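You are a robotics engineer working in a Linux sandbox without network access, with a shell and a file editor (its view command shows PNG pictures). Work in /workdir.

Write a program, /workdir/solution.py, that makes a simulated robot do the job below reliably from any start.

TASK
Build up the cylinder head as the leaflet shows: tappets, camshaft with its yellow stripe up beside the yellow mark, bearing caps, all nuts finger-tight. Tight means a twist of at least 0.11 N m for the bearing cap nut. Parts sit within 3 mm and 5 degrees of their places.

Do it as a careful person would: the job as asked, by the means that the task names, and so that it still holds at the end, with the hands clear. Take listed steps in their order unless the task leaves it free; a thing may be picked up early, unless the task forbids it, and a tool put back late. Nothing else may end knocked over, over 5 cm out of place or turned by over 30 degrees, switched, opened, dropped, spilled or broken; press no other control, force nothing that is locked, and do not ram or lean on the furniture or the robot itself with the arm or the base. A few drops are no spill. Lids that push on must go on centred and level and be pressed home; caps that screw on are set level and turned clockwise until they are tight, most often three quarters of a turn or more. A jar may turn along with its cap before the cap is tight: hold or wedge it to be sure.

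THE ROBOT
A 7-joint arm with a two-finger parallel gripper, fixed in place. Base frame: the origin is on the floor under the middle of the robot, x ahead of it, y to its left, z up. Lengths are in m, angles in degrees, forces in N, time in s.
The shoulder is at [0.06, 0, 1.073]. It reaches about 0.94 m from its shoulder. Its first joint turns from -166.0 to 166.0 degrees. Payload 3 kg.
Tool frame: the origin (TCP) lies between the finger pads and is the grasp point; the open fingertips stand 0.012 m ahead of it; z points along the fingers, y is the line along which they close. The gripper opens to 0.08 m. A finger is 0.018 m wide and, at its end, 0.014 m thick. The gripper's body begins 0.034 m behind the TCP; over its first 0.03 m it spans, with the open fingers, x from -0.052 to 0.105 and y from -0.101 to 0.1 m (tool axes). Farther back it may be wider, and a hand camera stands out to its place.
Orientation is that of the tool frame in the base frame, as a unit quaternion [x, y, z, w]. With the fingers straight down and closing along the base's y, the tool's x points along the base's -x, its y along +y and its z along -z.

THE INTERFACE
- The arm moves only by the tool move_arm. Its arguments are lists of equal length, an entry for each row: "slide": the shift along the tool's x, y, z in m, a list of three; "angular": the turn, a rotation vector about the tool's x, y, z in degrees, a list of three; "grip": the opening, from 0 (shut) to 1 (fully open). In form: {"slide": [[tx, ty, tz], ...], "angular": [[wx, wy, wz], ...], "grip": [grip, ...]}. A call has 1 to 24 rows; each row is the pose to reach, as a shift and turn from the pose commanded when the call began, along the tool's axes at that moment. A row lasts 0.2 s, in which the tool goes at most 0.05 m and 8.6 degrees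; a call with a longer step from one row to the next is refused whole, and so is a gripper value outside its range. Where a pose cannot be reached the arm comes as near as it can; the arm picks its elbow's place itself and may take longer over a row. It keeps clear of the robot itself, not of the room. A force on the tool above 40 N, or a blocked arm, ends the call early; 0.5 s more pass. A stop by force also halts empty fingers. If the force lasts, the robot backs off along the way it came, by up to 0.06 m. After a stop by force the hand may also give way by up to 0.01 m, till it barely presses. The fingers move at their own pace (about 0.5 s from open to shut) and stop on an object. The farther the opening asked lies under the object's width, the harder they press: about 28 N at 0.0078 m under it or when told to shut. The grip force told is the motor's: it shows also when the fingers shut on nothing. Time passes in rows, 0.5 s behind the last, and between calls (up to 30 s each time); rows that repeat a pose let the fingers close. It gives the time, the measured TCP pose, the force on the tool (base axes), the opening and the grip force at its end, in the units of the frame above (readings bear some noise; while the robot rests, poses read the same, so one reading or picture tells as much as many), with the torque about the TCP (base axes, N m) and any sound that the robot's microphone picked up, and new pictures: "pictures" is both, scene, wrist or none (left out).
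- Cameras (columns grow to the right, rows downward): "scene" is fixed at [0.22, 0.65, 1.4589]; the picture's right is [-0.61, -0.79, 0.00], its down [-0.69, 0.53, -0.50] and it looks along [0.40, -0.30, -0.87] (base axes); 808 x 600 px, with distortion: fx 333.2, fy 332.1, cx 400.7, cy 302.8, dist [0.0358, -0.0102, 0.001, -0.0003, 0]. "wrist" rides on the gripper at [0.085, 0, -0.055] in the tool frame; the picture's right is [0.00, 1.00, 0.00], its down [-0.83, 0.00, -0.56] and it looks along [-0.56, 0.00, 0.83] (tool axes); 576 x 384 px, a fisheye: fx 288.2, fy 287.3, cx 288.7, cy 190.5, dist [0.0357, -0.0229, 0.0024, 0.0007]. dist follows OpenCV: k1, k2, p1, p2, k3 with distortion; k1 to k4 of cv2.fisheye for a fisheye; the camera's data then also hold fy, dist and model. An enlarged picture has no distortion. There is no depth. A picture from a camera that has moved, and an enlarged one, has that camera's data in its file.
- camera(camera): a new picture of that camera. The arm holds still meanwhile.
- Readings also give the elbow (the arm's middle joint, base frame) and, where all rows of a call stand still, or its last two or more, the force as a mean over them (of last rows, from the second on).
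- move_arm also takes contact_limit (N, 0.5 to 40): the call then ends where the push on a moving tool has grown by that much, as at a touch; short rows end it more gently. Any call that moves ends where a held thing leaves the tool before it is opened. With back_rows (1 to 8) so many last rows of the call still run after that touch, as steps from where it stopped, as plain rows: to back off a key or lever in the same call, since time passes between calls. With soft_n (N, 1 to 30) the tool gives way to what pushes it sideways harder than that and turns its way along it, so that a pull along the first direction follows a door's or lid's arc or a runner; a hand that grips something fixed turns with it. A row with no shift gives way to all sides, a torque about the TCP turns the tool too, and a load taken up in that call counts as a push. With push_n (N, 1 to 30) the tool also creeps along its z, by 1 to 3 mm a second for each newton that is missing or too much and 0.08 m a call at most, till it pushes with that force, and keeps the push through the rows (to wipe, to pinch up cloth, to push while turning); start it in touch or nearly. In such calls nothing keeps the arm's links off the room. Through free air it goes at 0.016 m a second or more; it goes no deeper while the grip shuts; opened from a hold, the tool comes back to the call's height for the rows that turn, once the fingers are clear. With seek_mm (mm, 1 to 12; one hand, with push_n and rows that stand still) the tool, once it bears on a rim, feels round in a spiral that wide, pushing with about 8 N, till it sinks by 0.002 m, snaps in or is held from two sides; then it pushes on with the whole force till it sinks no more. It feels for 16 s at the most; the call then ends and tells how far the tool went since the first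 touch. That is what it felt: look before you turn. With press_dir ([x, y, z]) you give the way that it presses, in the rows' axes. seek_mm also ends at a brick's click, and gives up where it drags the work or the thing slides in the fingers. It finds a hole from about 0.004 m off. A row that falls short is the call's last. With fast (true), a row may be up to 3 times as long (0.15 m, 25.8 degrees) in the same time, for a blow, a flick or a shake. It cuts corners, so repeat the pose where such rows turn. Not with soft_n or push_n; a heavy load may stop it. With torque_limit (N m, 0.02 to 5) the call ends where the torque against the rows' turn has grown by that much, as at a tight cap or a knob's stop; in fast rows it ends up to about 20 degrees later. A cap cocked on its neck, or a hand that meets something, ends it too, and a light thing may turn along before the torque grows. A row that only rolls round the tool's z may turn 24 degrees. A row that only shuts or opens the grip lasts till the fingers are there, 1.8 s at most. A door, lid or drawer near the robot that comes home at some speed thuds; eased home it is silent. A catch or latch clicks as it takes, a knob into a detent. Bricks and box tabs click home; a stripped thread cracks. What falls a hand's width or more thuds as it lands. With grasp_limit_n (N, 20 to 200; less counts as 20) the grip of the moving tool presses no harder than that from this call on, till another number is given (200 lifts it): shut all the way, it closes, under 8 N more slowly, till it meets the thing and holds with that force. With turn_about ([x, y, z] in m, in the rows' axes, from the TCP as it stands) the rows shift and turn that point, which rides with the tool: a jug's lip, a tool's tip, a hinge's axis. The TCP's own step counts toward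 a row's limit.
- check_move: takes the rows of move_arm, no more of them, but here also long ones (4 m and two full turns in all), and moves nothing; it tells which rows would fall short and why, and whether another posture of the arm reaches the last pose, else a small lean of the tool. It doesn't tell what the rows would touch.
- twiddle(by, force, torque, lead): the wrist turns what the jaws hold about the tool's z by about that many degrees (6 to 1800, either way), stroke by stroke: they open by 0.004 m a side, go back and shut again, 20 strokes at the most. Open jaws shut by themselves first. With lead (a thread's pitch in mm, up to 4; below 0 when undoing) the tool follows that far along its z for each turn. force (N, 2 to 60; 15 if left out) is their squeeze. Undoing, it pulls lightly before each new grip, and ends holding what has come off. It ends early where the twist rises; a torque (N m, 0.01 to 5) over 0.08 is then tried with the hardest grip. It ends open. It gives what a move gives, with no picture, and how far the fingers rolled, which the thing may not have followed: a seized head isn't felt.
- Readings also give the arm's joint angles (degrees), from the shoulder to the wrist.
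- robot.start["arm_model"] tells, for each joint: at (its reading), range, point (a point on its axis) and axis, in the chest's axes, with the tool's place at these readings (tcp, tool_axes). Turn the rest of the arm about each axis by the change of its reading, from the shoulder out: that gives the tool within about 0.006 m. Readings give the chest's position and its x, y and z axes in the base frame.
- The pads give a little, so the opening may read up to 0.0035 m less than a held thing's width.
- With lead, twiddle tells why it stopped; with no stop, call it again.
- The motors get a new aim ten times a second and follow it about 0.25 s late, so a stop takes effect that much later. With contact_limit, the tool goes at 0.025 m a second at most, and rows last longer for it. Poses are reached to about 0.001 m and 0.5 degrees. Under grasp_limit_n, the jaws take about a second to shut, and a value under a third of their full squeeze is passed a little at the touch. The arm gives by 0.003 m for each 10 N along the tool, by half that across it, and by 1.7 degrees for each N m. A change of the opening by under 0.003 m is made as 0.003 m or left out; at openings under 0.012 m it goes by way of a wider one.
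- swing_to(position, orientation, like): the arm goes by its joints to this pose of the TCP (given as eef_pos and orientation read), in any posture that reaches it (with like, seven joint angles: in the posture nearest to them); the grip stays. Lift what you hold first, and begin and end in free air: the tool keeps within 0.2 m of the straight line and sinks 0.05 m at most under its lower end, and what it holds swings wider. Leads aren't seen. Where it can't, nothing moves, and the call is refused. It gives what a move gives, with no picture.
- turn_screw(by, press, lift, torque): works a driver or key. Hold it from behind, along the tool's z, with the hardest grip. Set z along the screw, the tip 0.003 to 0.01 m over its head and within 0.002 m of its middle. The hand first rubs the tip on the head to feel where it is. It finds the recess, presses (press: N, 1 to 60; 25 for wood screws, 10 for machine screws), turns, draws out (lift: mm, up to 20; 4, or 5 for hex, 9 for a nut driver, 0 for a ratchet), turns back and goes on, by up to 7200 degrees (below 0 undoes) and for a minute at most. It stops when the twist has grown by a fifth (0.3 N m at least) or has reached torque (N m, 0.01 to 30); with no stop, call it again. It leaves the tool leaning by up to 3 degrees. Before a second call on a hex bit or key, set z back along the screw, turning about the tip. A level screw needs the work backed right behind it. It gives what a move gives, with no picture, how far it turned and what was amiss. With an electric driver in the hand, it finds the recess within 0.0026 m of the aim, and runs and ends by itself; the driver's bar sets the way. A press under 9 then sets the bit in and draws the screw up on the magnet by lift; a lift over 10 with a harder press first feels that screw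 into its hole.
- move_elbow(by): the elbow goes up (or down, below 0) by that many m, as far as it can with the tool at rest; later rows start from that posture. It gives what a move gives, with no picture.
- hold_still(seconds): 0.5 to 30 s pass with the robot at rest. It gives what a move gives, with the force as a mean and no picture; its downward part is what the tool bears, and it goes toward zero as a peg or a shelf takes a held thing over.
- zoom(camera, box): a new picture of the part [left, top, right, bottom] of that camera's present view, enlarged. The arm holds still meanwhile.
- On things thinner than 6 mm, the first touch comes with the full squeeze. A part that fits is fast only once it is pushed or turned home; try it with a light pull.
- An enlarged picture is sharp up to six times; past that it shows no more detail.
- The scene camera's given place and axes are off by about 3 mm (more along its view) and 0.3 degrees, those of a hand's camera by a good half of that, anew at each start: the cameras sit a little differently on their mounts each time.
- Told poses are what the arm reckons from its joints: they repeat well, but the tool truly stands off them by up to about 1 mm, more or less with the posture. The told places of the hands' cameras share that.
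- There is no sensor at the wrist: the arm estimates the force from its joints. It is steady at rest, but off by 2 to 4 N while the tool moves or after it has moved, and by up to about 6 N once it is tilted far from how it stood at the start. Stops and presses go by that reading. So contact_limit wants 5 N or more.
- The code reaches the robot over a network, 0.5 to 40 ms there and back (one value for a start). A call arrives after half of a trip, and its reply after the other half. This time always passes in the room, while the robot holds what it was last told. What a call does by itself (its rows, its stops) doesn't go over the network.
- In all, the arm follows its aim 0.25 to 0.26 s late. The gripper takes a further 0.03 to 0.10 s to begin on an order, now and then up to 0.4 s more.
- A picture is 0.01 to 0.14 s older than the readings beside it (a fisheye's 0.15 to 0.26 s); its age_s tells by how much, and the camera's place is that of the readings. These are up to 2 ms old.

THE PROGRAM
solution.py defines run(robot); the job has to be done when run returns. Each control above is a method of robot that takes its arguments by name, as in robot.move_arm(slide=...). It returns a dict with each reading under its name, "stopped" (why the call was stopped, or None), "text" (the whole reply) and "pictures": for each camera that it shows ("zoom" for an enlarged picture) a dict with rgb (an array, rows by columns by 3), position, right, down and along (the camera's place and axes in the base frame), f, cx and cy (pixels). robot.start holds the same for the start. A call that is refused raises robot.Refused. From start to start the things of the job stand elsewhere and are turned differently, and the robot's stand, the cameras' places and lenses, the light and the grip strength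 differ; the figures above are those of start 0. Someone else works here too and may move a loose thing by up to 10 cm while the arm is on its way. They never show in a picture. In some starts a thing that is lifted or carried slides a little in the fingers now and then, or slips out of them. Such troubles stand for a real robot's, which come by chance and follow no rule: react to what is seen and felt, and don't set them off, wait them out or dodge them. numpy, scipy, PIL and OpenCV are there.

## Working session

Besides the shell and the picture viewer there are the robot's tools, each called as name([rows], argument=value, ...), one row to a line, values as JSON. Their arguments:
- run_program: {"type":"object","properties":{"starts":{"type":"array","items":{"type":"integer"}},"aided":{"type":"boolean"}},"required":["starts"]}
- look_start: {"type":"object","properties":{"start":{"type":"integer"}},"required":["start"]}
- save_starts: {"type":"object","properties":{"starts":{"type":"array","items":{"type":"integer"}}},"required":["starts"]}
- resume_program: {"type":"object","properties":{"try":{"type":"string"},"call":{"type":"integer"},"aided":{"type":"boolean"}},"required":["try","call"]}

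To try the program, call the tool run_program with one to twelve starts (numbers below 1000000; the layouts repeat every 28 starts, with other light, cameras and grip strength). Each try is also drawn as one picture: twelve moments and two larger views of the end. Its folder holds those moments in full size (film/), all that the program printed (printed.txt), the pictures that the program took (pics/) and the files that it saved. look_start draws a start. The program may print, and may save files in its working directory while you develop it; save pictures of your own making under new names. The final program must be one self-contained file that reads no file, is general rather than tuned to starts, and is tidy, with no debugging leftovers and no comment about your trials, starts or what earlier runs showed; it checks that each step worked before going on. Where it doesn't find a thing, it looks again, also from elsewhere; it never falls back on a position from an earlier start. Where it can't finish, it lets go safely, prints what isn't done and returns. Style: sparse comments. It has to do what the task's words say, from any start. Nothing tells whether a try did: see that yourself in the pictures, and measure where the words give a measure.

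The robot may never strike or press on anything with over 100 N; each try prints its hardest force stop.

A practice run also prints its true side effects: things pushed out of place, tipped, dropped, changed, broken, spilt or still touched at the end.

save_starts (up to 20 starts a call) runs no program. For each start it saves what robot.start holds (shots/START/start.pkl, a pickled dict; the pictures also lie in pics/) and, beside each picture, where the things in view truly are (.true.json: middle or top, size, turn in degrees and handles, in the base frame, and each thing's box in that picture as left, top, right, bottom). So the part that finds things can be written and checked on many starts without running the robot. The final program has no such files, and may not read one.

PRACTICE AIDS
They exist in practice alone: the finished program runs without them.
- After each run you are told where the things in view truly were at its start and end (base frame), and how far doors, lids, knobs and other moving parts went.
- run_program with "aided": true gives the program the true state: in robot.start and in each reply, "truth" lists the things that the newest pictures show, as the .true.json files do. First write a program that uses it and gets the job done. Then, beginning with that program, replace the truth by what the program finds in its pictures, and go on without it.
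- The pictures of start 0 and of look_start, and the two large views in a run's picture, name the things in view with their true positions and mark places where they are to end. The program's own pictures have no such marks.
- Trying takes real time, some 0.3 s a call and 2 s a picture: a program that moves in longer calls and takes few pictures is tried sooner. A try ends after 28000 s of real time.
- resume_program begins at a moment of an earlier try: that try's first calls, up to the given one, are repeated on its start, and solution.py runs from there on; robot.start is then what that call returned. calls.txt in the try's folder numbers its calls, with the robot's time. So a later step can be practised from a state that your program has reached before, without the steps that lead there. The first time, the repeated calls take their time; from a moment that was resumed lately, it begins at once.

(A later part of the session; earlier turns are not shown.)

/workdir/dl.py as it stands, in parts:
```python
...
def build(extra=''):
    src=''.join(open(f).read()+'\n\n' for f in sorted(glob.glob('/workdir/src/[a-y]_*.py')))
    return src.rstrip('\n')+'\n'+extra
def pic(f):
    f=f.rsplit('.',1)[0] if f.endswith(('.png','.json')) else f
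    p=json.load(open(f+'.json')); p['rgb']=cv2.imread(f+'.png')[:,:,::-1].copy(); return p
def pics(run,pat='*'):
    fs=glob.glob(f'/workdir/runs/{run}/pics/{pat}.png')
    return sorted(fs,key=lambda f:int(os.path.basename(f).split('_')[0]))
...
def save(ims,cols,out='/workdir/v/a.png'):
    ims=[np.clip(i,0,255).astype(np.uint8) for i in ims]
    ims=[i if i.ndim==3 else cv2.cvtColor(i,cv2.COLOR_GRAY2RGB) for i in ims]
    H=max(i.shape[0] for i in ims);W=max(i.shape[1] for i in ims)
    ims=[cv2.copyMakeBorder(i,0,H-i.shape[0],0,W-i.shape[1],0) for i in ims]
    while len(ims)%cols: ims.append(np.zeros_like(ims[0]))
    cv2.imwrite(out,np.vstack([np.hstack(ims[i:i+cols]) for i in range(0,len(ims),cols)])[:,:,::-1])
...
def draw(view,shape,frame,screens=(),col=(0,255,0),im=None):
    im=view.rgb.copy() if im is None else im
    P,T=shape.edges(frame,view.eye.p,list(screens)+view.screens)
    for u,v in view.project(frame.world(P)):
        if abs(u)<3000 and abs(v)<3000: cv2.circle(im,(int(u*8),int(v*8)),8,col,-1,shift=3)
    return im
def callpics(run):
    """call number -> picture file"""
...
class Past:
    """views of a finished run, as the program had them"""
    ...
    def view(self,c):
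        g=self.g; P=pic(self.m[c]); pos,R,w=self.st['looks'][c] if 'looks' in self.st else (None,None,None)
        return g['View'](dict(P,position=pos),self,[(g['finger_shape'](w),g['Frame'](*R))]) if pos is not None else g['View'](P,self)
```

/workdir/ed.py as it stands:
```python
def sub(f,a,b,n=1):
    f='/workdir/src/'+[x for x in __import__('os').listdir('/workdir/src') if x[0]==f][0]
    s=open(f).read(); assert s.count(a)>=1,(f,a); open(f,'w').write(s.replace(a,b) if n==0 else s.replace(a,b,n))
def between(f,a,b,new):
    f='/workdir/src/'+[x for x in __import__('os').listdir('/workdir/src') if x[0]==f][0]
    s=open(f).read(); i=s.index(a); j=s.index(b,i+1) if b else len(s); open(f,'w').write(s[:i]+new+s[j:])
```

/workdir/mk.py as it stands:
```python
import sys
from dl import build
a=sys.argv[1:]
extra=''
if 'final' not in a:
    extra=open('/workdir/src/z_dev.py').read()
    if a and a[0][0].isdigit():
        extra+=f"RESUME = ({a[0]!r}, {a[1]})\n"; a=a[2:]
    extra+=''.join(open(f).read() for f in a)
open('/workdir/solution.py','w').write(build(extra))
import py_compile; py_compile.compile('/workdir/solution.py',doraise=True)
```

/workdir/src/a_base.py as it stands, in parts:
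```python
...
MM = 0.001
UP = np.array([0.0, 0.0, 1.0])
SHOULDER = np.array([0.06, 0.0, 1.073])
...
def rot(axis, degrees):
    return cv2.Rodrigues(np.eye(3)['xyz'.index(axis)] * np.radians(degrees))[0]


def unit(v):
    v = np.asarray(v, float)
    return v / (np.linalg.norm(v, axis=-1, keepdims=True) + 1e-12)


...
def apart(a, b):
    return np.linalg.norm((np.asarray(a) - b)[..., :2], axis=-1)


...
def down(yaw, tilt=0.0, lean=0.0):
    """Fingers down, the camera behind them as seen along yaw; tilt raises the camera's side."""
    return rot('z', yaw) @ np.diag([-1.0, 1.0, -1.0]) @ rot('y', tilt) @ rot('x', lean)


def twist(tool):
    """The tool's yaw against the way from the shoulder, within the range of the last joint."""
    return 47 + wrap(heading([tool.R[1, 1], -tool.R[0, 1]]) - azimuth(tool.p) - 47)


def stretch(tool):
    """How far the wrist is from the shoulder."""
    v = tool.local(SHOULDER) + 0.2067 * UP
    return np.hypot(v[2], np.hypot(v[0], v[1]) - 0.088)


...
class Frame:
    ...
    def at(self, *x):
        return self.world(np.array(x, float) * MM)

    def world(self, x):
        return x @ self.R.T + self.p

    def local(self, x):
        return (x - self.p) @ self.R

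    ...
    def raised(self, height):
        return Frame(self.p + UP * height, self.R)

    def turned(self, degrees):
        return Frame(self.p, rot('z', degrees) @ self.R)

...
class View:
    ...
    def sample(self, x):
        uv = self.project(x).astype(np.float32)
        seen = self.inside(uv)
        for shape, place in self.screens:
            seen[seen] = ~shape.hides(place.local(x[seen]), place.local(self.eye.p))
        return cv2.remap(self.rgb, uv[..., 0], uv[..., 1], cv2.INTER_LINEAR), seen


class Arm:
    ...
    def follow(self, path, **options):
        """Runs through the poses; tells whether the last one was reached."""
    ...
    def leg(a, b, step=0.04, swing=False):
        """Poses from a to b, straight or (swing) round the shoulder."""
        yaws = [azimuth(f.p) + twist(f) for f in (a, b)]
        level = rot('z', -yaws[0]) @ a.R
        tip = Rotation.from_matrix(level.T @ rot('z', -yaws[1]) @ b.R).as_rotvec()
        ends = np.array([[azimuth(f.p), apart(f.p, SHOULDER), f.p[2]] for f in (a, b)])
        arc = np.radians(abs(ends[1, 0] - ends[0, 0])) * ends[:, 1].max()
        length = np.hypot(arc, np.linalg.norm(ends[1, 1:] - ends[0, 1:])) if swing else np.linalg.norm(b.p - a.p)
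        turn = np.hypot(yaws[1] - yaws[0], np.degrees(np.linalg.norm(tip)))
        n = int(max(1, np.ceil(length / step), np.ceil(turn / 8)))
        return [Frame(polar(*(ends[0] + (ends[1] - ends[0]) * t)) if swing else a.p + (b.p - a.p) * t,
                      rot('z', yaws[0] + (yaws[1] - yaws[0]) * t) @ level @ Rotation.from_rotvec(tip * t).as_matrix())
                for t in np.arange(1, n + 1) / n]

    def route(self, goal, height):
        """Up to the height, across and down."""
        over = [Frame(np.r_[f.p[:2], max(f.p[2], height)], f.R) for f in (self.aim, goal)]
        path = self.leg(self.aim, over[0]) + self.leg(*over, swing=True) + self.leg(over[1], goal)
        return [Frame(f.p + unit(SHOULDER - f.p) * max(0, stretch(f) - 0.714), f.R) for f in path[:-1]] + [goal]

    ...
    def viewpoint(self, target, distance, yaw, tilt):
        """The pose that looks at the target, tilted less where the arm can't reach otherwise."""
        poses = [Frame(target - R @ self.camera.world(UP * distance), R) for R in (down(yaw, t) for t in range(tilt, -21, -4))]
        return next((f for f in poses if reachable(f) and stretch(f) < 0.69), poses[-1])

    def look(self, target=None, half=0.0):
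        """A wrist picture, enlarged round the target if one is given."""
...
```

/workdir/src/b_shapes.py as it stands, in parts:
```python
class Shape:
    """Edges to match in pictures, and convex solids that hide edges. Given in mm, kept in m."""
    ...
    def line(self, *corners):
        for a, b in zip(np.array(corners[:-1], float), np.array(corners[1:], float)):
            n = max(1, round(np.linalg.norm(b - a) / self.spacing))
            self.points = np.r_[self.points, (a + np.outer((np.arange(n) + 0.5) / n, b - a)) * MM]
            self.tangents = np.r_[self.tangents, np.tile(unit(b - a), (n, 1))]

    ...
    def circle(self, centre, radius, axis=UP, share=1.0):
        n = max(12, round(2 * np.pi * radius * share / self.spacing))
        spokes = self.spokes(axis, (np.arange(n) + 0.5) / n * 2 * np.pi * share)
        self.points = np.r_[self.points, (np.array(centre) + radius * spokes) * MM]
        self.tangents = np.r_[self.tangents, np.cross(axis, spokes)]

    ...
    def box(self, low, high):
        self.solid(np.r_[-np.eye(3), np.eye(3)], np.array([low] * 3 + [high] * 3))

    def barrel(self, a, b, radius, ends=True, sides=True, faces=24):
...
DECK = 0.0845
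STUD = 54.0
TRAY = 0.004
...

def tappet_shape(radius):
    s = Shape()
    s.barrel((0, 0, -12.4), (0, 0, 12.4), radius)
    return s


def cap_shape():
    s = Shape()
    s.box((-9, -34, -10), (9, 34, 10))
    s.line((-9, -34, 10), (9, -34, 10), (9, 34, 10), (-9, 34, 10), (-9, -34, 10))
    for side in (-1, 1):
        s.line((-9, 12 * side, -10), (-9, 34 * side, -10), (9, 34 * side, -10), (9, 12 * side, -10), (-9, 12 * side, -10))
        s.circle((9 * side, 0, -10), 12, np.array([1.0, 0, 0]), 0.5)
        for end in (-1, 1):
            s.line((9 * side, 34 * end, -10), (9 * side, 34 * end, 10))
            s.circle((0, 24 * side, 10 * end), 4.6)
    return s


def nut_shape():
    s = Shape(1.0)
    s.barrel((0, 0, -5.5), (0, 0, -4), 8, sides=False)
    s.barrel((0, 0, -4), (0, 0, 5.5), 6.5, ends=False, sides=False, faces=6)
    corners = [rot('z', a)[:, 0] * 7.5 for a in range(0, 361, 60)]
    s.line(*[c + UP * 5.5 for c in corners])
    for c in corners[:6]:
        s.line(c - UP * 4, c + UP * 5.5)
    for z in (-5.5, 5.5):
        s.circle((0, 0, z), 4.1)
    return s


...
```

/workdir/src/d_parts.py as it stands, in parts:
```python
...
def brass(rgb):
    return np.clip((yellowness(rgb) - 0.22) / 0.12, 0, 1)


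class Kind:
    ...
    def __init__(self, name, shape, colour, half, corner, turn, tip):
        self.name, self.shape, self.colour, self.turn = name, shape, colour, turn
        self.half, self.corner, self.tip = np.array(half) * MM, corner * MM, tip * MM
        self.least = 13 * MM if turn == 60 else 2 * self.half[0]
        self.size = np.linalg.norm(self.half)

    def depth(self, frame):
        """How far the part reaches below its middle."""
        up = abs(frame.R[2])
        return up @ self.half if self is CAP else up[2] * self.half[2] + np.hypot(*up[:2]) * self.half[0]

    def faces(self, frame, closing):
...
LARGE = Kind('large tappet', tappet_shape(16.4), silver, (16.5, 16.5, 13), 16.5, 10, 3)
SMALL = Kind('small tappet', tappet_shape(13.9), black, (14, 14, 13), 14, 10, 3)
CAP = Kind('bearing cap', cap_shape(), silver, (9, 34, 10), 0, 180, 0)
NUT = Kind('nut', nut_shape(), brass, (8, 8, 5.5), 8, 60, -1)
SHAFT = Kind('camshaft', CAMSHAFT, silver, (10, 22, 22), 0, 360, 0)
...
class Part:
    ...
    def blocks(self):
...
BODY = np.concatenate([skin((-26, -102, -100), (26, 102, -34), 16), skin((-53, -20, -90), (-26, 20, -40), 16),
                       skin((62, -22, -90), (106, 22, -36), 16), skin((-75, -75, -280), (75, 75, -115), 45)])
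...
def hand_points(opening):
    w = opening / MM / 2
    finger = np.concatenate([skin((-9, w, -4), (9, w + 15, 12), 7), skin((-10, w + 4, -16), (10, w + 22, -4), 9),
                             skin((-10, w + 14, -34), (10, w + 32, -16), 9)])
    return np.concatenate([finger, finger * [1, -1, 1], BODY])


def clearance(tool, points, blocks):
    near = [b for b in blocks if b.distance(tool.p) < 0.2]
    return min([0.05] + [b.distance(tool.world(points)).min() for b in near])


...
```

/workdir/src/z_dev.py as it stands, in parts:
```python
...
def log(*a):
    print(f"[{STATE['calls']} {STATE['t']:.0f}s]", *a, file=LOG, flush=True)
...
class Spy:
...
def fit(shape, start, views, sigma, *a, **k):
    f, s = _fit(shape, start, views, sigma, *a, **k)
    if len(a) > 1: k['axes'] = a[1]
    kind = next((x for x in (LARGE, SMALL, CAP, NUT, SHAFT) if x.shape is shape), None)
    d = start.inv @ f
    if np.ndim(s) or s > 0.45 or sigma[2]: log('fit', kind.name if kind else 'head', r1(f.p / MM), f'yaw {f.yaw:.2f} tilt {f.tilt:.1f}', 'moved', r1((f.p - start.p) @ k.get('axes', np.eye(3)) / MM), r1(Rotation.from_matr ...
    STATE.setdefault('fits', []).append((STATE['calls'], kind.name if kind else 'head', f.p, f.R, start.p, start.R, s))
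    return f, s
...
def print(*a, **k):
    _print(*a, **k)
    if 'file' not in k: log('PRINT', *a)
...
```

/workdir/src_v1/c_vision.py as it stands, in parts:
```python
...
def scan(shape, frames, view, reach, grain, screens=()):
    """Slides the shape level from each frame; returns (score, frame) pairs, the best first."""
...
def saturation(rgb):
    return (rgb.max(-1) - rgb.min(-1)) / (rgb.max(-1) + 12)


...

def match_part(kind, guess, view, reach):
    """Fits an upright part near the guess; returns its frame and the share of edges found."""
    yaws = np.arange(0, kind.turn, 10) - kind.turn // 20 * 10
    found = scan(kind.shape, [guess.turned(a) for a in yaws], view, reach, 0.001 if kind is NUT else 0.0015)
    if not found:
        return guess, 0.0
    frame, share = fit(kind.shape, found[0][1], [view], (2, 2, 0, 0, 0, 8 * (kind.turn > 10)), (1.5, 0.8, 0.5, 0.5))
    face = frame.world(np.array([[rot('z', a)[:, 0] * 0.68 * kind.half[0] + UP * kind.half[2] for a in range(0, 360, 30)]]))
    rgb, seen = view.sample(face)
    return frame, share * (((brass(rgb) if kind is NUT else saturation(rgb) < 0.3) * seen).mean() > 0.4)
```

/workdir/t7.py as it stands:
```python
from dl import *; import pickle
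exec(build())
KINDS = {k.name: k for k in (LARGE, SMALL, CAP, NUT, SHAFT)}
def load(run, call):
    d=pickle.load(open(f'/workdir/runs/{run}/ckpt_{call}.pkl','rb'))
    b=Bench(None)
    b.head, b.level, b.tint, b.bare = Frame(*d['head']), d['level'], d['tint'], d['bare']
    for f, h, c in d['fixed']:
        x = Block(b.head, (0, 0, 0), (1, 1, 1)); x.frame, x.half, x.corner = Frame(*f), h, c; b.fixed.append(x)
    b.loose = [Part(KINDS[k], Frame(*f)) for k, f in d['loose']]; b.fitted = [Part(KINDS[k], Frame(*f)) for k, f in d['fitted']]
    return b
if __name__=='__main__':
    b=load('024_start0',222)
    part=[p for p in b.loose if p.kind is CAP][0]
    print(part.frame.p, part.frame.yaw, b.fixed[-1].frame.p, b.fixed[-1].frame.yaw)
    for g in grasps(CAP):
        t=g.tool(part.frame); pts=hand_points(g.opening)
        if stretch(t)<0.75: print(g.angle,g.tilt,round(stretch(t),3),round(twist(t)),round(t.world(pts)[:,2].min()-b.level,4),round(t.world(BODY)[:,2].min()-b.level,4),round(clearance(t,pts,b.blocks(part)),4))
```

```bash
cd /workdir; python3 - <<'EOF'
from dl import *
ims=[]
for r,c in (('028_start15',143),('028_start16',133),('028_start17',176)):
    m=callpics(r); ims.append(pic(m[c])['rgb'])
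save(ims,3)
EOF
sed -n '/STEP 7/,/PRINT/p' runs/028_start10/log.txt | grep -v "zoom\|fit nut\|fit large" | cut -c1-170 | head -40
```

```text
[137 252s] STEP 7 bearing cap [0] call 137
[138 259s]   mv 24  [0.8252, 0.3707, 0.9302] F [1.9, 1.3, -0.4] Mz -0.05 w 0.0337 0.1 j7 -186.0 elb 1.18  
[139 260s]   mv 6  [0.8253, 0.3711, 0.8078] F [1.5, 0.4, -1.0] Mz -0.11 w 0.0337 0.1 j7 -186.5 elb 1.1  
[140 260s] fit bearing cap [824.0, 371.1, 753.5] yaw -47.37 tilt 0.0 moved [-1.1, -0.6, 0.0] [0.0, 0.0, 0.1] share 0.6 err [-0.0, -0.9, -0.5] yaw -0.4 true tilt 0
[141 262s]   mv 3  [0.8242, 0.3704, 0.7835] F [1.3, -2.4, -0.2] Mz -0.04 w 0.0337 0.1 j7 -187.7 elb 1.08  
[142 264s]   mv 7 {'contact_limit': 6.0} [0.8239, 0.3717, 0.7615] F [0.3, 0.0, -0.2] Mz -0.3 w 0.0337 0.1 j7 -188.5 elb 1.06  
[143 265s]   mv 3  [0.8239, 0.3717, 0.7618] F [-0.3, -1.2, 0.0] Mz -0.22 w 0.0179 29.0 j7 -188.5 elb 1.06  
[144 266s]   mv 5  [0.8246, 0.3716, 0.7919] F [2.4, 0.7, -1.0] Mz -0.11 w 0.0179 29.0 j7 -187.5 elb 1.09  
[145 270s]   mv 17  [0.6229, 0.1977, 0.7829] F [-0.5, 1.2, 0.2] Mz -0.31 w 0.0179 29.0 j7 -171.8 elb 1.27  
[146 270s] fit bearing cap [622.4, 197.7, 773.2] yaw -53.69 tilt 0.3 moved [-0.8, -0.3, 1.2] [-0.0, -0.1, 0.0] share 0.62 err [-0.6, -0.3, -1.8] yaw 0.3 true tilt 0
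[146 270s] fit bearing cap [622.3, 197.7, 773.0] yaw -53.69 tilt 0.3 moved [0.6, -0.3, -1.3] [-0.0, -0.2, 0.0] share 0.61 err [-0.7, -0.3, -2.0] yaw 0.3 true tilt 0
[146 270s] fit bearing cap [622.4, 197.5, 768.2] yaw -53.69 tilt 1.6 moved [-0.4, -0.1, 0.3] [-0.0, 1.7, 0.0] share 0.57 err [-0.6, -0.5, -6.8] yaw 0.3 true tilt 0
[146 270s] fit bearing cap [622.4, 197.7, 773.1] yaw -53.69 tilt 0.1 moved [-0.0, 0.0, 0.0] [0.0, 0.0, 0.0] share 0.63 err [-0.6, -0.3, -1.9] yaw 0.3 true tilt 0
[147 271s]   mv 3  [0.6229, 0.1972, 0.7679] F [-0.4, -1.1, -1.0] Mz -0.07 w 0.0179 28.9 j7 -171.8 elb 1.26  
[148 274s]   mv 7 {'contact_limit': 5} [0.6234, 0.1982, 0.7579] F [0.0, 1.2, -0.1] Mz -0.09 w 0.0179 29.1 j7 -179.5 elb 1.25 STOP stopped in row 7: the force on the tool 
[149 275s]   mv 3  [0.6235, 0.1982, 0.7579] F [0.2, 1.2, -0.5] Mz -0.09 w 0.03 0.0 j7 -179.5 elb 1.25  
[150 276s]   mv 4  [0.6235, 0.1975, 0.8023] F [0.2, -0.2, -1.4] Mz -0.29 w 0.03 0.0 j7 -177.2 elb 1.28  
[151 281s]   mv 22  [0.6231, 0.1974, 0.807] F [0.4, -0.1, 1.0] Mz -0.22 w 0.0799 0.0 j7 -95.6 elb 1.29  
[152 281s] fit bearing cap [623.4, 198.1, 749.5] yaw -53.74 tilt 0.0 moved [-0.9, 0.7, 0.0] [0.0, 0.0, 0.2] share 0.55 err [0.4, 0.1, -0.5] yaw 0.3 true tilt 0
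[153 282s]   mv 3  [0.6225, 0.1985, 0.7835] F [-1.0, 0.2, 0.5] Mz -0.19 w 0.0799 0.0 j7 -94.7 elb 1.28  
[154 284s]   mv 7 {'contact_limit': 6.0} [0.6236, 0.198, 0.7611] F [-0.8, 0.0, 2.1] Mz -0.12 w 0.0799 0.1 j7 -95.0 elb 1.27  
[155 286s]   mv 3  [0.6237, 0.198, 0.7612] F [-0.2, -1.9, 0.7] Mz -0.11 w 0.0666 28.7 j7 -95.1 elb 1.27  
[156 287s]   mv 5  [0.6239, 0.1979, 0.7914] F [-1.3, -0.5, -0.5] Mz -0.17 w 0.0666 29.1 j7 -95.9 elb 1.29  
[157 291s]   mv 17  [0.5169, 0.5173, 0.9146] F [-1.4, 0.1, -0.3] Mz -0.2 w 0.0666 29.3 j7 -76.1 elb 1.28  
[158 291s] fit bearing cap [516.6, 518.3, 902.3] yaw 135.55 tilt 1.1 moved [-0.6, -0.5, 0.6] [0.0, 1.1, -0.0] share 0.69 err [-0.4, 1.3, -0.7] yaw 0.5 true tilt 0
[158 291s] fit bearing cap [516.3, 518.3, 902.0] yaw 135.55 tilt 0.4 moved [-0.8, -0.3, -2.1] [0.0, -0.4, 0.0] share 0.56 err [-0.7, 1.3, -1.0] yaw 0.5 true tilt 0
[158 291s] fit bearing cap [516.4, 518.3, 896.6] yaw 135.55 tilt 1.0 moved [-0.8, -0.3, 0.3] [-0.0, 1.1, -0.0] share 0.18 err [-0.6, 1.3, -6.4] yaw 0.5 true tilt 0
[158 291s] fit bearing cap [516.7, 518.2, 902.5] yaw 135.55 tilt 0.1 moved [0.1, 0.0, -0.3] [0.0, 0.0, 0.0] share 0.6 err [-0.3, 1.2, -0.5] yaw 0.5 true tilt 0
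[159 292s]   mv 3  [0.518, 0.5165, 0.9051] F [-1.1, -0.9, -0.4] Mz -0.19 w 0.0666 28.8 j7 -75.5 elb 1.28  
[160 295s]   mv 10 {'contact_limit': 10} [0.518, 0.5171, 0.8697] F [-1.4, 0.2, 4.0] Mz -0.06 w 0.0668 28.6 j7 -74.7 elb 1.26  
[161 296s]   mv 3  [0.5181, 0.5167, 0.8685] F [-0.2, -1.5, 1.4] Mz -0.17 w 0.0798 0.0 j7 -74.9 elb 1.26  
[162 297s]   mv 4  [0.5183, 0.5163, 0.9137] F [0.5, -0.2, -0.7] Mz -0.22 w 0.0798 0.0 j7 -76.0 elb 1.28  
[163 297s] fit bearing cap [517.6, 517.9, 856.8] yaw 135.25 tilt 0.4 moved [-0.2, -0.2, 0.3] [-0.3, -0.2, 0.1] share 0.72 err [-0.4, 0.9, -2.2] yaw 0.2 true tilt 0
[163 297s] fit bearing cap [517.8, 517.8, 856.9] yaw 135.19 tilt 0.4 moved [-0.7, 0.4, -0.6] [-0.4, 0.1, 0.0] share 0.73 err [-0.2, 0.8, -2.1] yaw 0.2 true tilt 0
[163 297s] fit bearing cap [517.8, 517.7, 857.1] yaw 135.09 tilt 0.4 moved [-0.7, 1.0, -1.4] [-0.4, 0.0, -0.1] share 0.74 err [-0.2, 0.7, -1.9] yaw 0.1 true tilt 0
[163 297s] STEP 8 bearing cap [-100] call 163
[164 302s]   mv 17  [0.7881, 0.4101, 0.806] F [0.7, 0.6, -0.4] Mz -0.3 w 0.0498 0.0 j7 -162.5 elb 1.11  
[165 302s] fit bearing cap [785.6, 409.1, 753.5] yaw -42.52 tilt 0.0 moved [-0.6, -0.2, 0.0] [0.0, 0.0, -0.1] share 0.58 err [0.6, 0.1, -0.5] yaw -0.5 true tilt 0
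[166 303s]   mv 3  [0.7869, 0.4097, 0.7833] F [1.9, -0.3, -0.4] Mz -0.08 w 0.0498 0.0 j7 -162.5 elb 1.1  
[167 305s]   mv 7 {'contact_limit': 6.0} [0.7874, 0.4098, 0.761] F [1.3, 0.8, 1.7] Mz -0.26 w 0.0496 0.0 j7 -162.4 elb 1.08  
```

View /workdir/v/a.png

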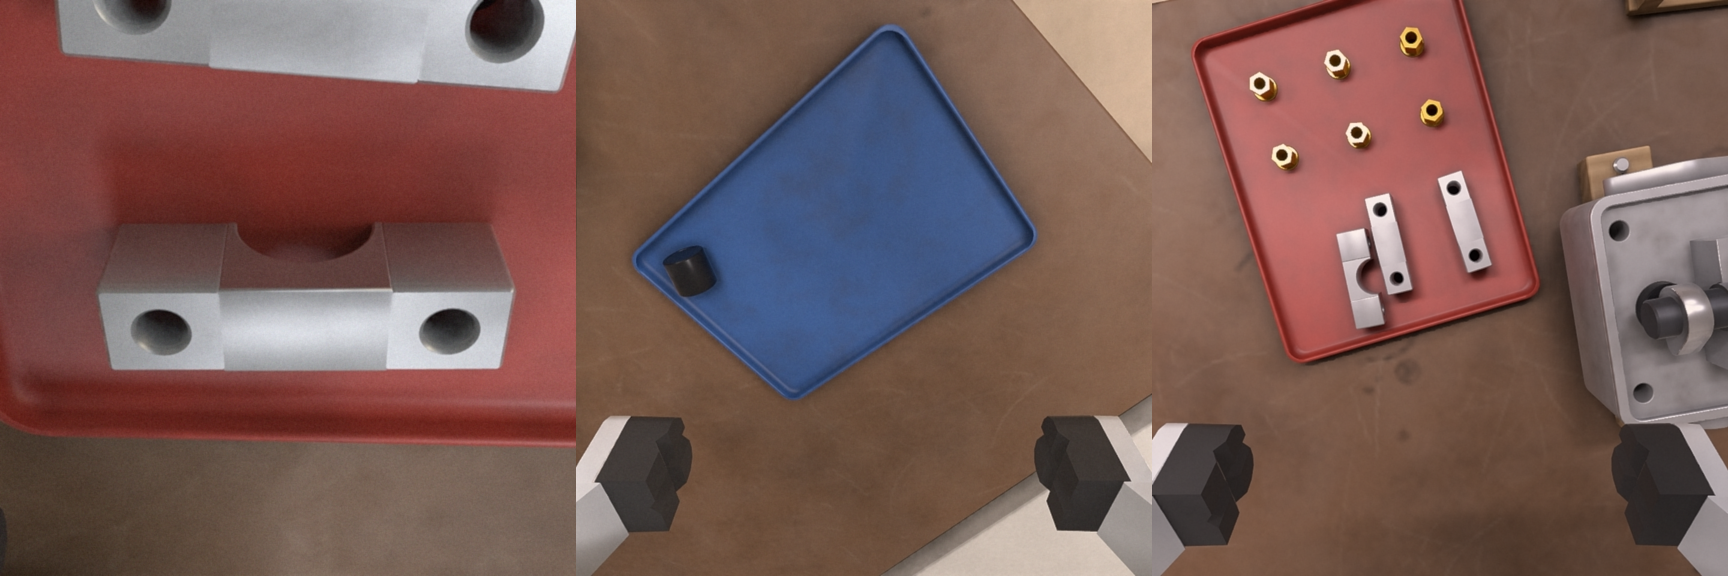

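```bash
cd /workdir; cat > t9.py <<'EOF'
from dl import *
exec(build())
ims=[]
for run,c in (('028_start15',143),('028_start10',152),('028_start10',140)):
    P=Past(globals(),run); v=P.view(c)
    f=[x for x in P.st['fits'] if x[0]==c][0]
    f0=Frame(f[2],f[3])
    fr,s=fit(CAP.shape,f0,[v],(2,2,2,1,1,2),(1.5,.8,.5,.5)); print(s,(fr.p-f0.p)/MM)
    ims.append(draw(v,CAP.shape,fr))
save(ims,3)
EOF
python3 t9.py
```

```text
0.6551990946915662 [-0.77206227  0.61638883 -1.36177683]
0.7450029167484686 [-0.33924864  1.11444171 -1.54951355]
0.6493172423217578 [-0.11071498  0.05377708 -1.3832959 ]
```

View /workdir/v/a.png

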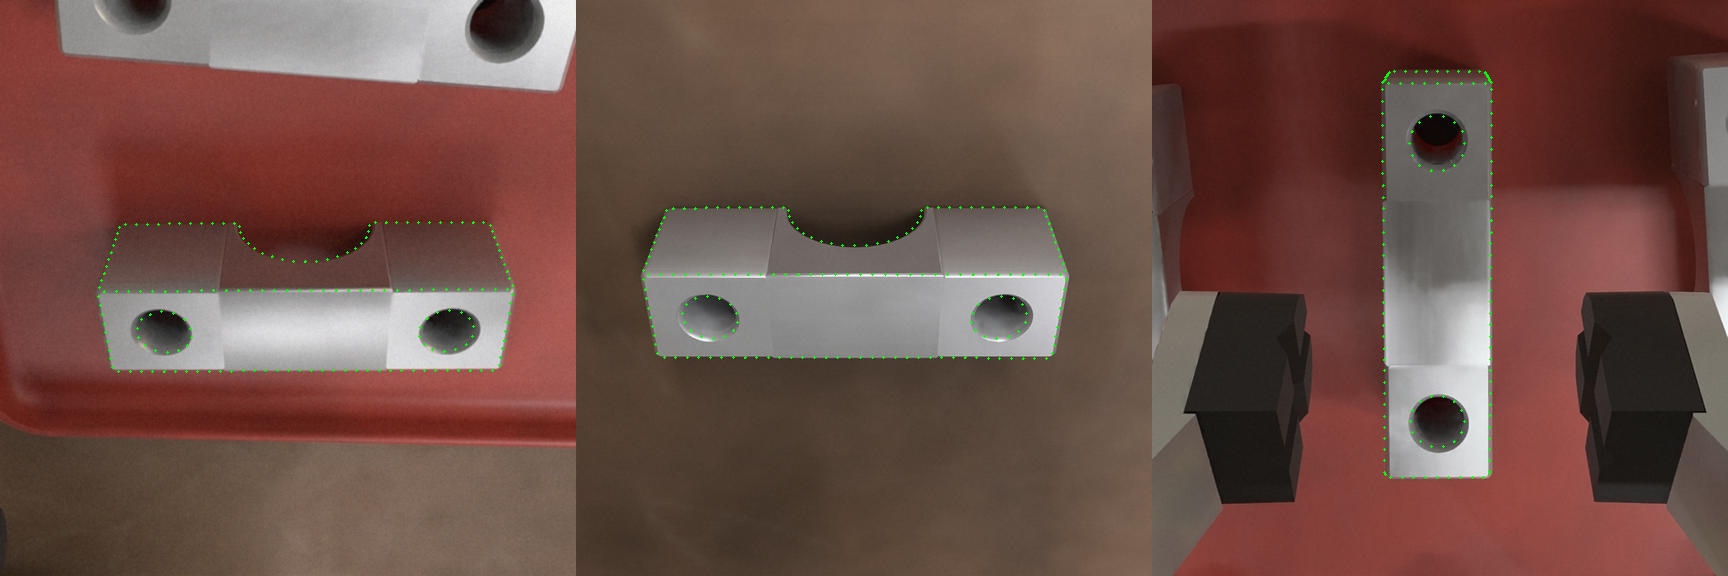

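```bash
cd /workdir; cat > t10.py <<'EOF'
from dl import *
import sys
exec(build())
def cap(p):
    a,b,t,u,h,r=p
    s=Shape(); s.box((-a,-b,-u),(a,b,t))
    s.line((-a,-b,t),(a,-b,t),(a,b,t),(-a,b,t),(-a,-b,t))
    for side in (-1,1):
        s.line((-a,r*side,-u),(-a,b*side,-u),(a,b*side,-u),(a,r*side,-u),(-a,r*side,-u))
        s.circle((a*side,0,-10),r,np.array([1.,0,0]),.5)
        for end in (-1,1):
            s.line((a*side,b*end,-u),(a*side,b*end,t)); s.circle((0,24*side,10*end),h)
    return s
def tap(p):
    s=Shape(); s.barrel((0,0,-p[2]),(0,0,p[1]),p[0]); return s
def nut(p):
    fr,ft,hx,t,h,u=p
    s=Shape(1.0); s.barrel((0,0,-u),(0,0,-ft),fr,sides=False); s.barrel((0,0,-ft),(0,0,t),hx*.866,ends=False,sides=False,faces=6)
    c=[rot('z',a)[:,0]*hx for a in range(0,361,60)]
    s.line(*[x+UP*t for x in c])
    for x in c[:6]: s.line(x-UP*ft,x+UP*t)
    for z in (-5.5,5.5): s.circle((0,0,z),h)
    return s
M={'bearing cap':(cap,[9,34,10,10,4.6,12]),'large tappet':(tap,[16.4,12.4,12.4]),'small tappet':(tap,[13.9,12.4,12.4]),'nut':(nut,[8,4,7.5,5.5,4.1,5.5])}
for name in sys.argv[1:]:
    mk,p=M[name]; data=[]
    for run in sorted(glob.glob('runs/028_*')):
        P=Past(globals(),run.split('/')[1]); n=0
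        for c,k,fp,fR,sp,sR,s in P.st['fits']:
            if k==name and np.ndim(s)==0 and s>.45 and fp[2]<.77 and abs(fp[2]-sp[2])<1e-6 and P.st['looks'][c][1][0][2]<.83 and n<2:
                data.append((P.view(c),Frame(fp+UP*.0005,fR))); n+=1
    def score(p):
        sh=mk(p); return np.mean([fit(sh,f,[v],(1,1,0,0,0,2),(.8,.5,.5))[1] for v,f in data])
    p=np.array(p,float); best=score(p); print(name,len(data),best)
    for st in (.3,.3,.15):
        for i in range(len(p)):
            for d in (-st,st):
                q=p.copy(); q[i]+=d; s=score(q)
                if s>best: p,best=q,s; break
    print(p,best,flush=True)
EOF
(OMP_NUM_THREADS=1 python3 t10.py 'bearing cap' 'small tappet' > v/o1 &) ; OMP_NUM_THREADS=1 python3 t10.py nut 'large tappet'; sleep 20; cat v/o1
```

```text
nut 12 0.8595866975697352
[8.   3.85 7.5  5.5  4.1  5.5 ] 0.8607086795940639
large tappet 20 0.6649132376227636
[16.4  12.4  11.65] 0.7042846186605656
bearing cap 16 0.4983271022218019
[ 8.7  33.55  9.7  10.    5.05 12.3 ] 0.8143367367166492
small tappet 20 0.8069378164979361
[13.9  12.55 11.65] 0.8715036552064769
```

```bash
cd /workdir; python3 - <<'EOF'
from ed import *
between('b','def tappet_shape','def nut_shape','''def tappet_shape(radius):
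    s = Shape()
    s.barrel((0, 0, -11.8), (0, 0, 12.5), radius)
    return s


def cap_shape():
    s = Shape()
    x, y, arch = 8.7, 33.6, 12.3
    s.box((-x, -y, -10), (x, y, 9.7))
    s.line((-x, -y, 9.7), (x, -y, 9.7), (x, y, 9.7), (-x, y, 9.7), (-x, -y, 9.7))
    for side in (-1, 1):
        s.line(*[(a * x, b * side, -10) for a, b in ((-1, arch), (-1, y), (1, y), (1, arch), (-1, arch))])
        s.circle((x * side, 0, -10), arch, np.array([1.0, 0, 0]), 0.5)
        for end in (-1, 1):
            s.line((x * side, y * end, -10), (x * side, y * end, 9.7))
            s.circle((0, 24 * side, 10 * end), 5)
    return s


''')
sub('b','STUD = 54.0','STUD = 53.5')
EOF
cat > x1.py <<'EOF'
def run(robot):
    arm = Arm(Spy(robot))
    p = np.array([0.238, 0.786, 0.758])
    arm.opening = 0.08
    for yaw, tilt in ((101, 0), (101+180, 0), (191, 0), (11, 0), (101, 30)):
        arm.follow(arm.route(arm.viewpoint(p, 0.2, yaw, tilt), 0.95))
        arm.follow([arm.aim]*2)
        arm.look(p, 0.02)
EOF
python3 mk.py 028_start16 133 x1.py
```

```text
(no output)
```

resume_program(try="028_start16", call=133, aided=true)

```text
start 16: the program crashed; ended at 253 s after 6 calls; force stops 0; side effects: none; picture: runs/029_start16/film.png
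truly, at the start (base frame, m): large silver tappet middle [0.063, 0.772, 0.757], turned -56.0 degrees; small black tappet middle [0.104, 0.713, 0.757], turned -56.0 degrees; large silver tappet middle [0.16, 0.751, 0.757], turned -56.0 degrees; small black tappet middle [0.119, 0.811, 0.757], turned -56.0 degrees; large silver tappet middle [0.176, 0.849, 0.757], turned -56.0 degrees; small black tappet middle [0.216, 0.79, 0.757], turned -56.0 degrees; camshaft middle [0.301, 0.454, 0.769], turned -52.0 degrees; bearing cap middle [0.698, 0.405, 0.754], turned -60.0 degrees; bearing cap middle [0.724, 0.358, 0.754], turned -65.0 degrees; bearing cap middle [0.75, 0.31, 0.754], turned -61.0 degrees; bearing cap nut middle [0.628, 0.368, 0.749], turned -62.0 degrees; bearing cap nut middle [0.584, 0.344, 0.749], turned -53.0 degrees; bearing cap nut middle [0.654, 0.32, 0.749], turned -45.0 degrees; bearing cap nut middle [0.61, 0.296, 0.749], turned -36.0 degrees; bearing cap nut middle [0.679, 0.272, 0.749], turned -28.0 degrees; bearing cap nut middle [0.635, 0.249, 0.749], turned -19.0 degrees
truly, at the end (base frame, m): large silver tappet middle [0.426, 0.609, 0.82], turned -103.0 degrees; small black tappet middle [0.397, 0.638, 0.82], turned -101.0 degrees; large silver tappet middle [0.356, 0.679, 0.82], turned -89.0 degrees; small black tappet middle [0.238, 0.786, 0.758], turned 11.0 degrees; large silver tappet middle [0.497, 0.538, 0.82], turned -90.0 degrees; small black tappet middle [0.468, 0.568, 0.82], turned -92.0 degrees; camshaft middle [0.301, 0.454, 0.769], turned -52.0 degrees; bearing cap middle [0.698, 0.405, 0.754], turned -60.0 degrees; bearing cap middle [0.724, 0.358, 0.754], turned -65.0 degrees; bearing cap middle [0.75, 0.31,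 0.754], turned -61.0 degrees; bearing cap nut middle [0.628, 0.368, 0.749], turned -62.0 degrees; bearing cap nut middle [0.584, 0.344, 0.749], turned -53.0 degrees; bearing cap nut middle [0.654, 0.32, 0.749], turned -45.0 degrees; bearing cap nut middle [0.61, 0.296, 0.749], turned -36.0 degrees; bearing cap nut middle [0.679, 0.272, 0.749], turned -28.0 degrees; bearing cap nut middle [0.635, 0.249, 0.749], turned -19.0 degrees
Traceback (most recent call last):
  File "solution.py", line 1382, in run
    arm.follow(arm.route(arm.viewpoint(p, 0.2, yaw, tilt), 0.95))
    ~~~~~~~~~~^^^^^^^^^^^^^^^^^^^^^^^^^^^^^^^^^^^^^^^^^^^^^^^^^^^
  File "solution.py", line 181, in follow
    self.reply = self.robot.move_arm(
                 ~~~~~~~~~~~~~~~~~~~^
  File "solution.py", line 1289, in call
    r = getattr(self.r, name)(**k)
Refused: row 5 steps farther than a row can; nothing moved
```

```bash
cd /workdir; python3 - <<'EOF'
from ed import *
sub('a',"        return [Frame(f.p + unit(SHOULDER - f.p) * max(0, stretch(f) - 0.714), f.R) for f in path[:-1]] + [goal]",
"""        path = [Frame(f.p + unit(SHOULDER - f.p) * max(0, stretch(f) - 0.714), f.R) for f in path]
        return [f for a, b in zip([self.aim] + path, path) for f in self.leg(a, b, 0.042)]""")
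sub('a',"np.ceil(turn / 8)","np.ceil(turn / max(4, 200 * step))")
EOF
cat > x1.py <<'EOF'
def run(robot):
    arm = Arm(Spy(robot))
    p = np.array([0.238, 0.786, 0.758])
    arm.opening = 0.08
    for yaw, tilt in ((101, -20), (101+180, 20), (191, 10), (11, -10)):
        arm.follow(arm.route(arm.viewpoint(p, 0.2, yaw, tilt), 0.95))
        arm.follow([arm.aim]*2)
        arm.look(p, 0.02)
EOF
python3 mk.py 028_start16 133 x1.py
```

```text
(no output)
```

resume_program(try="028_start16", call=133)

```text
start 16: the program ran to its end; ended at 268 s after 15 calls; force stops 0; side effects: none; picture: runs/030_start16/film.png
truly, at the start (base frame, m): large silver tappet middle [0.063, 0.772, 0.757], turned -56.0 degrees; small black tappet middle [0.104, 0.713, 0.757], turned -56.0 degrees; large silver tappet middle [0.16, 0.751, 0.757], turned -56.0 degrees; small black tappet middle [0.119, 0.811, 0.757], turned -56.0 degrees; large silver tappet middle [0.176, 0.849, 0.757], turned -56.0 degrees; small black tappet middle [0.216, 0.79, 0.757], turned -56.0 degrees; camshaft middle [0.301, 0.454, 0.769], turned -52.0 degrees; bearing cap middle [0.698, 0.405, 0.754], turned -60.0 degrees; bearing cap middle [0.724, 0.358, 0.754], turned -65.0 degrees; bearing cap middle [0.75, 0.31, 0.754], turned -61.0 degrees; bearing cap nut middle [0.628, 0.368, 0.749], turned -62.0 degrees; bearing cap nut middle [0.584, 0.344, 0.749], turned -53.0 degrees; bearing cap nut middle [0.654, 0.32, 0.749], turned -45.0 degrees; bearing cap nut middle [0.61, 0.296, 0.749], turned -36.0 degrees; bearing cap nut middle [0.679, 0.272, 0.749], turned -28.0 degrees; bearing cap nut middle [0.635, 0.249, 0.749], turned -19.0 degrees
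truly, at the end (base frame, m): large silver tappet middle [0.426, 0.609, 0.82], turned -103.0 degrees; small black tappet middle [0.397, 0.638, 0.82], turned -101.0 degrees; large silver tappet middle [0.356, 0.679, 0.82], turned -89.0 degrees; small black tappet middle [0.238, 0.786, 0.758], turned 11.0 degrees; large silver tappet middle [0.497, 0.538, 0.82], turned -90.0 degrees; small black tappet middle [0.468, 0.568, 0.82], turned -92.0 degrees; camshaft middle [0.301, 0.454, 0.769], turned -52.0 degrees; bearing cap middle [0.698, 0.405, 0.754], turned -60.0 degrees; bearing cap middle [0.724, 0.358, 0.754], turned -65.0 degrees; bearing cap middle [0.75, 0.31, 0.754], turned -61.0 degrees; bearing cap nut middle [0.628, 0.368, 0.749], turned -62.0 degrees; bearing cap nut middle [0.584, 0.344, 0.749], turned -53.0 degrees; bearing cap nut middle [0.654, 0.32, 0.749], turned -45.0 degrees; bearing cap nut middle [0.61, 0.296, 0.749], turned -36.0 degrees; bearing cap nut middle [0.679, 0.272, 0.749], turned -28.0 degrees; bearing cap nut middle [0.635, 0.249, 0.749], turned -19.0 degrees
```

```bash
cd /workdir; python3 - <<'EOF'
from dl import *
fs=pics('030_start16','*zoom')[-4:]
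save([cv2.resize((pic(f)['rgb']/255.)**0.6*255,(400,400)) for f in fs],4)
EOF
```

```text
(no output)
```

View /workdir/v/a.png

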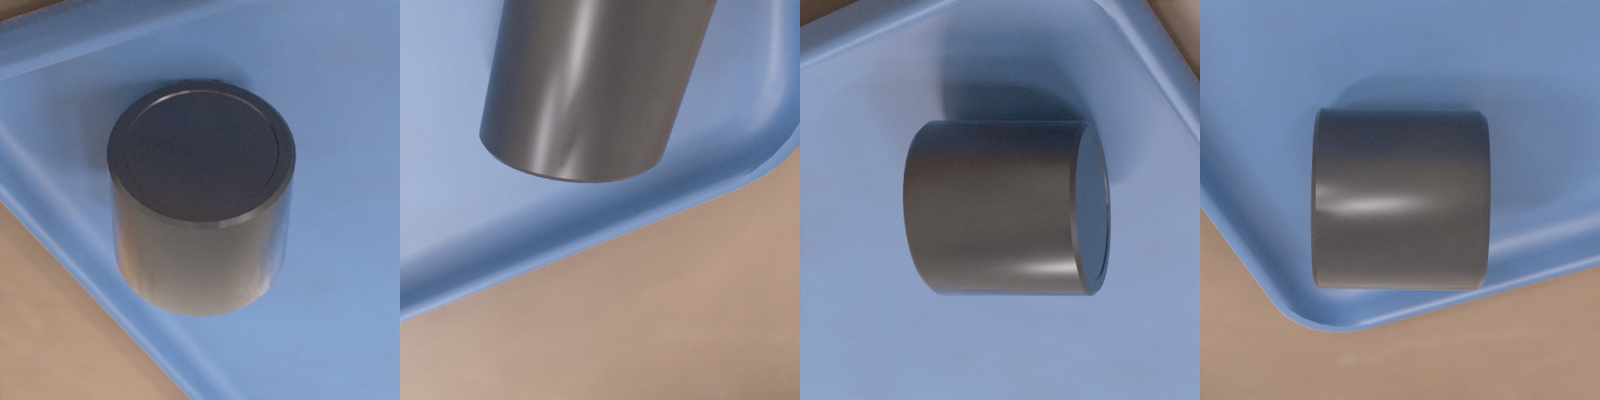

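```bash
cd /workdir; python3 - <<'EOF'
from dl import *
exec(build())
ims=[]
for run in ('028_start16','028_start12','028_start13','028_start18'):
  P=Past(globals(),run)
  for name in ('small tappet','large tappet'):
    for c,k,fp,fR,sp,sR,s in P.st['fits']:
        if k==name and np.ndim(s)==0 and s>.45 and fp[2]<.77 and abs(fp[2]-sp[2])<1e-6 and P.st['looks'][c][1][0][2]<.83:
            im=pic(P.m[c])['rgb'][130:446,130:446]; ims.append((im/255.)**(0.6 if name[0]=='s' else 1.2)*255); break
save(ims,4)
EOF
```

```text
(no output)
```

View /workdir/v/a.png

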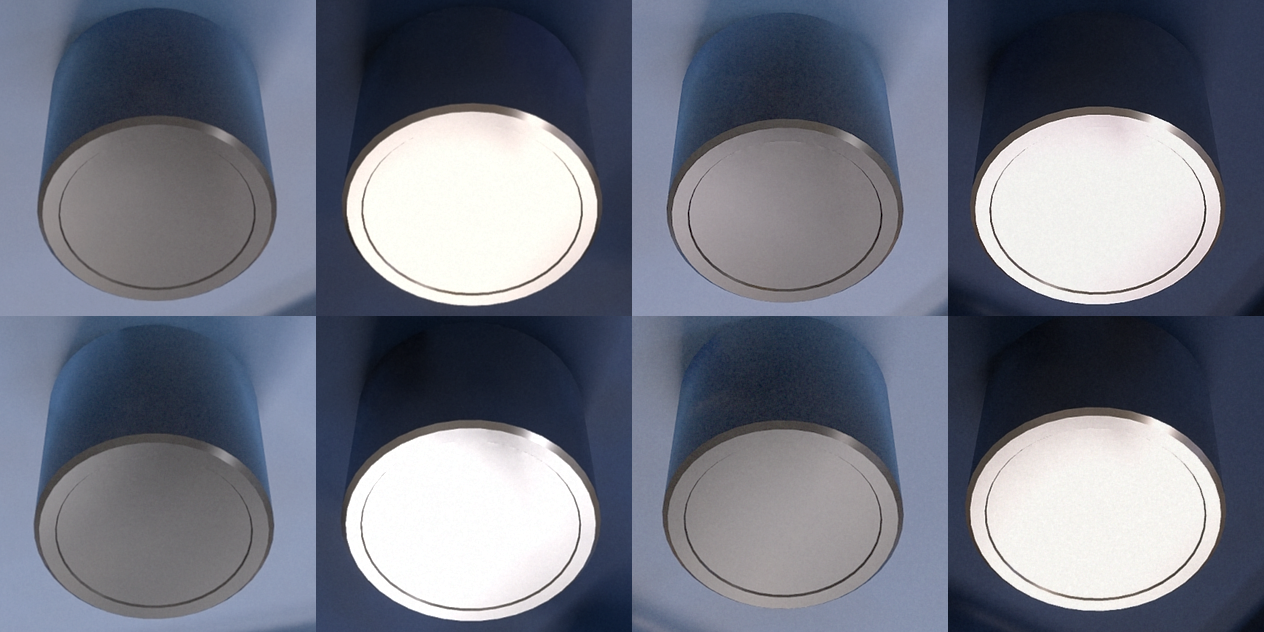

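```bash
cd /workdir; python3 - <<'EOF'
from ed import *
between('c','def match_part',None,'''def has_colour(kind, frame, view):
    dome = np.array([rot('z', a) @ rot('y', b) @ UP for a in range(0, 360, 30) for b in (35, 55)])
    rgb, seen = view.sample(frame.world(dome[None] @ frame.R * kind.half * 0.9))
    return ((brass(rgb) if kind is NUT else saturation(rgb) < 0.3) * seen).mean() > 0.35


def match_part(kind, guess, view, reach, toppled=True, screens=()):
    """Fits a part that rests near the guess, on the same floor; returns its frame and the share of edges found."""
    floor = np.r_[guess.p[:2], guess.p[2] - kind.depth(guess)]
    best = (guess, 0.0)
    for i, (rest, period) in enumerate(kind.rests):
        if i and (not toppled or i == 1 and best[1] > 0.8):
            break
        resting = Frame(floor, rest)
        frames = [resting.raised(kind.depth(resting)).turned(a) for a in range(0, period, 10)]
        for _, found in scan(kind.shape, frames, view, reach, 0.001 if kind is NUT else 0.0015, screens)[:1 + (period > 180)]:
            frame, share = fit(kind.shape, found, [view], (2, 2, 0, 0, 0, 8 * (period > 10)), (1.5, 0.8, 0.5, 0.5), screens=screens)
            share = (share - 0.04 * (i > 0)) * has_colour(kind, frame, view)
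            best = max(best, (frame, share), key=lambda f: f[1])
    return best


def ring_strength(kind, frame, view):
    """How clearly the end that the frame's z points to shows the fine ring of a tappet's top."""
    radii = kind.half[0] - np.arange(1.2, 5.2, 0.08) * MM
    spokes = np.array([rot('z', a)[:, 0] for a in range(0, 360, 3)])
    rgb, seen = view.sample(frame.world(spokes[:, None] * radii[:, None] + UP * kind.half[2]))
    grey = np.log(cv2.blur(rgb.mean(2), (1, 5)) + 10)
    line = abs(gaussian_filter1d(grey, 0.7, axis=1) - gaussian_filter1d(grey, 3, axis=1))
    return np.percentile(line[:, 8:26].max(1) / (np.median(line[:, 28:]) + 1e-3) * seen.all(1), 70)
''')
sub('d','''        self.size = np.linalg.norm(self.half)
''','''        self.size = np.linalg.norm(self.half)
        side = rot('y', 99) @ rot('z', 30) if turn == 60 else rot('y', 90)
        self.rests = [(np.eye(3), turn)] + ([(side, 180)] if turn == 10 else [(side, 360), (rot('y', 180), turn)])
''')
sub('d','''        up = abs(frame.R[2])
        return up @ self.half if self is CAP else up[2] * self.half[2] + np.hypot(*up[:2]) * self.half[0]
''','''        up = frame.R[2]
        if self is CAP:
            return abs(up) @ self.half
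        top = self.least / 2
        return max(np.hypot(*up[:2]) * radius - up[2] * z for radius, z in ((top, self.half[2]), (self.half[0], -self.half[2])))
''')
EOF
cat > t11.py <<'EOF'
from dl import *
import time,sys
exec(build())
K={k.name:k for k in (LARGE,SMALL,CAP,NUT)}
for name in sys.argv[1:]:
    kind=K[name]; out=[]; t=time.time()
    for run in sorted(glob.glob('runs/028_*')):
        P=Past(globals(),run.split('/')[1]); n=0
        for c,k,fp,fR,sp,sR,s in P.st['fits']:
            if k==name and np.ndim(s)==0 and s>.4 and fp[2]<.77 and abs(fp[2]-sp[2])<1e-6 and P.st['looks'][c][1][0][2]<.83 and n<4:
                n+=1; v=P.view(c); g=Frame(fp+UP*.0005+[.002,-.002,0],fR)
                sh=[]; all_=kind.rests
                for r in all_:
                    kind.rests=[r]; sh.append(match_part(kind,g,v,.009))
                kind.rests=all_
                out.append([x[1] for x in sh]+([ring_strength(kind,sh[0][0],v)] if kind.turn==10 else []))
    out=np.array(out); print(name,len(out),round((time.time()-t)/len(out),2),'s'); print(np.percentile(out,[0,10,50,100],axis=0).round(2).T, 'margin',np.sort(out[:,0]-out[:,1:len(all_)].max(1))[:4].round(2))
EOF
(OMP_NUM_THREADS=1 python3 t11.py 'bearing cap' 'small tappet' > v/o1 &) ; OMP_NUM_THREADS=1 python3 t11.py nut 'large tappet'; sleep 10; cat v/o1
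```

```text
nut 24 0.33 s
[[0.81 0.82 0.86 0.93]
 [0.32 0.35 0.37 0.48]
 [0.27 0.31 0.36 0.44]] margin [0.34 0.42 0.43 0.43]
large tappet 36 0.13 s
[[5.8000e-01 6.7000e-01 7.2000e-01 8.6000e-01]
 [1.8000e-01 2.6000e-01 3.2000e-01 4.0000e-01]
 [1.5410e+01 3.0580e+01 1.5456e+02 2.4351e+02]] margin [0.27 0.28 0.33 0.35]
bearing cap 29 0.32 s
[[0.61 0.71 0.84 0.89]
 [0.26 0.28 0.41 0.5 ]
 [0.35 0.5  0.59 0.65]] margin [0.11 0.14 0.17 0.18]
small tappet 34 0.13 s
[[6.9000e-01 7.7000e-01 8.6000e-01 9.5000e-01]
 [2.1000e-01 3.1000e-01 3.8000e-01 4.9000e-01]
 [1.6430e+01 2.0580e+01 9.9790e+01 2.4245e+02]] margin [0.28 0.31 0.31 0.33]
```

```bash
cd /workdir; grep STEP runs/028_start20/log.txt | tail -1; tail -12 runs/028_start20/log.txt | grep "fit cam" | cut -c1-200; cat > t8.py <<'EOF'
from t7 import *
b=load('028_start20',118)
P=Past(globals(),'028_start20'); f=[x for x in P.st['fits'] if x[1]=='camshaft'][-1]
part=[p for p in b.loose if p.kind is SHAFT][0]; part.frame=frame=Frame(f[2],f[3])
print(b.head.local(frame.p), frame.yaw-b.head.yaw)
for x in (-31,29):
  for yaw in (0,180):
    for lean in (-34,-25,-15,0,15,25,34):
        R = rot('z', frame.yaw) @ rot('x', lean) @ down(yaw)
        t = Frame(frame.at(x, 0, 0) - 0.005 * R[:, 2], R); pts=hand_points(0.042)
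        print(x,yaw,lean,round(stretch(t),3),round(twist(t)),round(apart(t.p,SHOULDER),3),round(t.world(pts)[:,2].min()-b.level,4),round(t.world(BODY)[:,2].min()-b.level,4),round(clearance(t,pts,b.blocks(part)),4))
EOF
ls runs/028_start20/ckpt*|tail -3; python3 t8.py | head -15
```

```text
[119 228s] STEP 6 camshaft () call 119
runs/028_start20/ckpt_65.pkl
runs/028_start20/ckpt_78.pkl
runs/028_start20/ckpt_91.pklTraceback (most recent call last):
  File "/workdir/t8.py", line 2, in <module>
    b=load('028_start20',118)
  File "/workdir/t7.py", line 5, in load
    d=pickle.load(open(f'/workdir/runs/{run}/ckpt_{call}.pkl','rb'))
                  ~~~~^^^^^^^^^^^^^^^^^^^^^^^^^^^^^^^^^^^^^^^^^^^^^
FileNotFoundError: [Errno 2] No such file or directory: '/workdir/runs/028_start20/ckpt_118.pkl'
```

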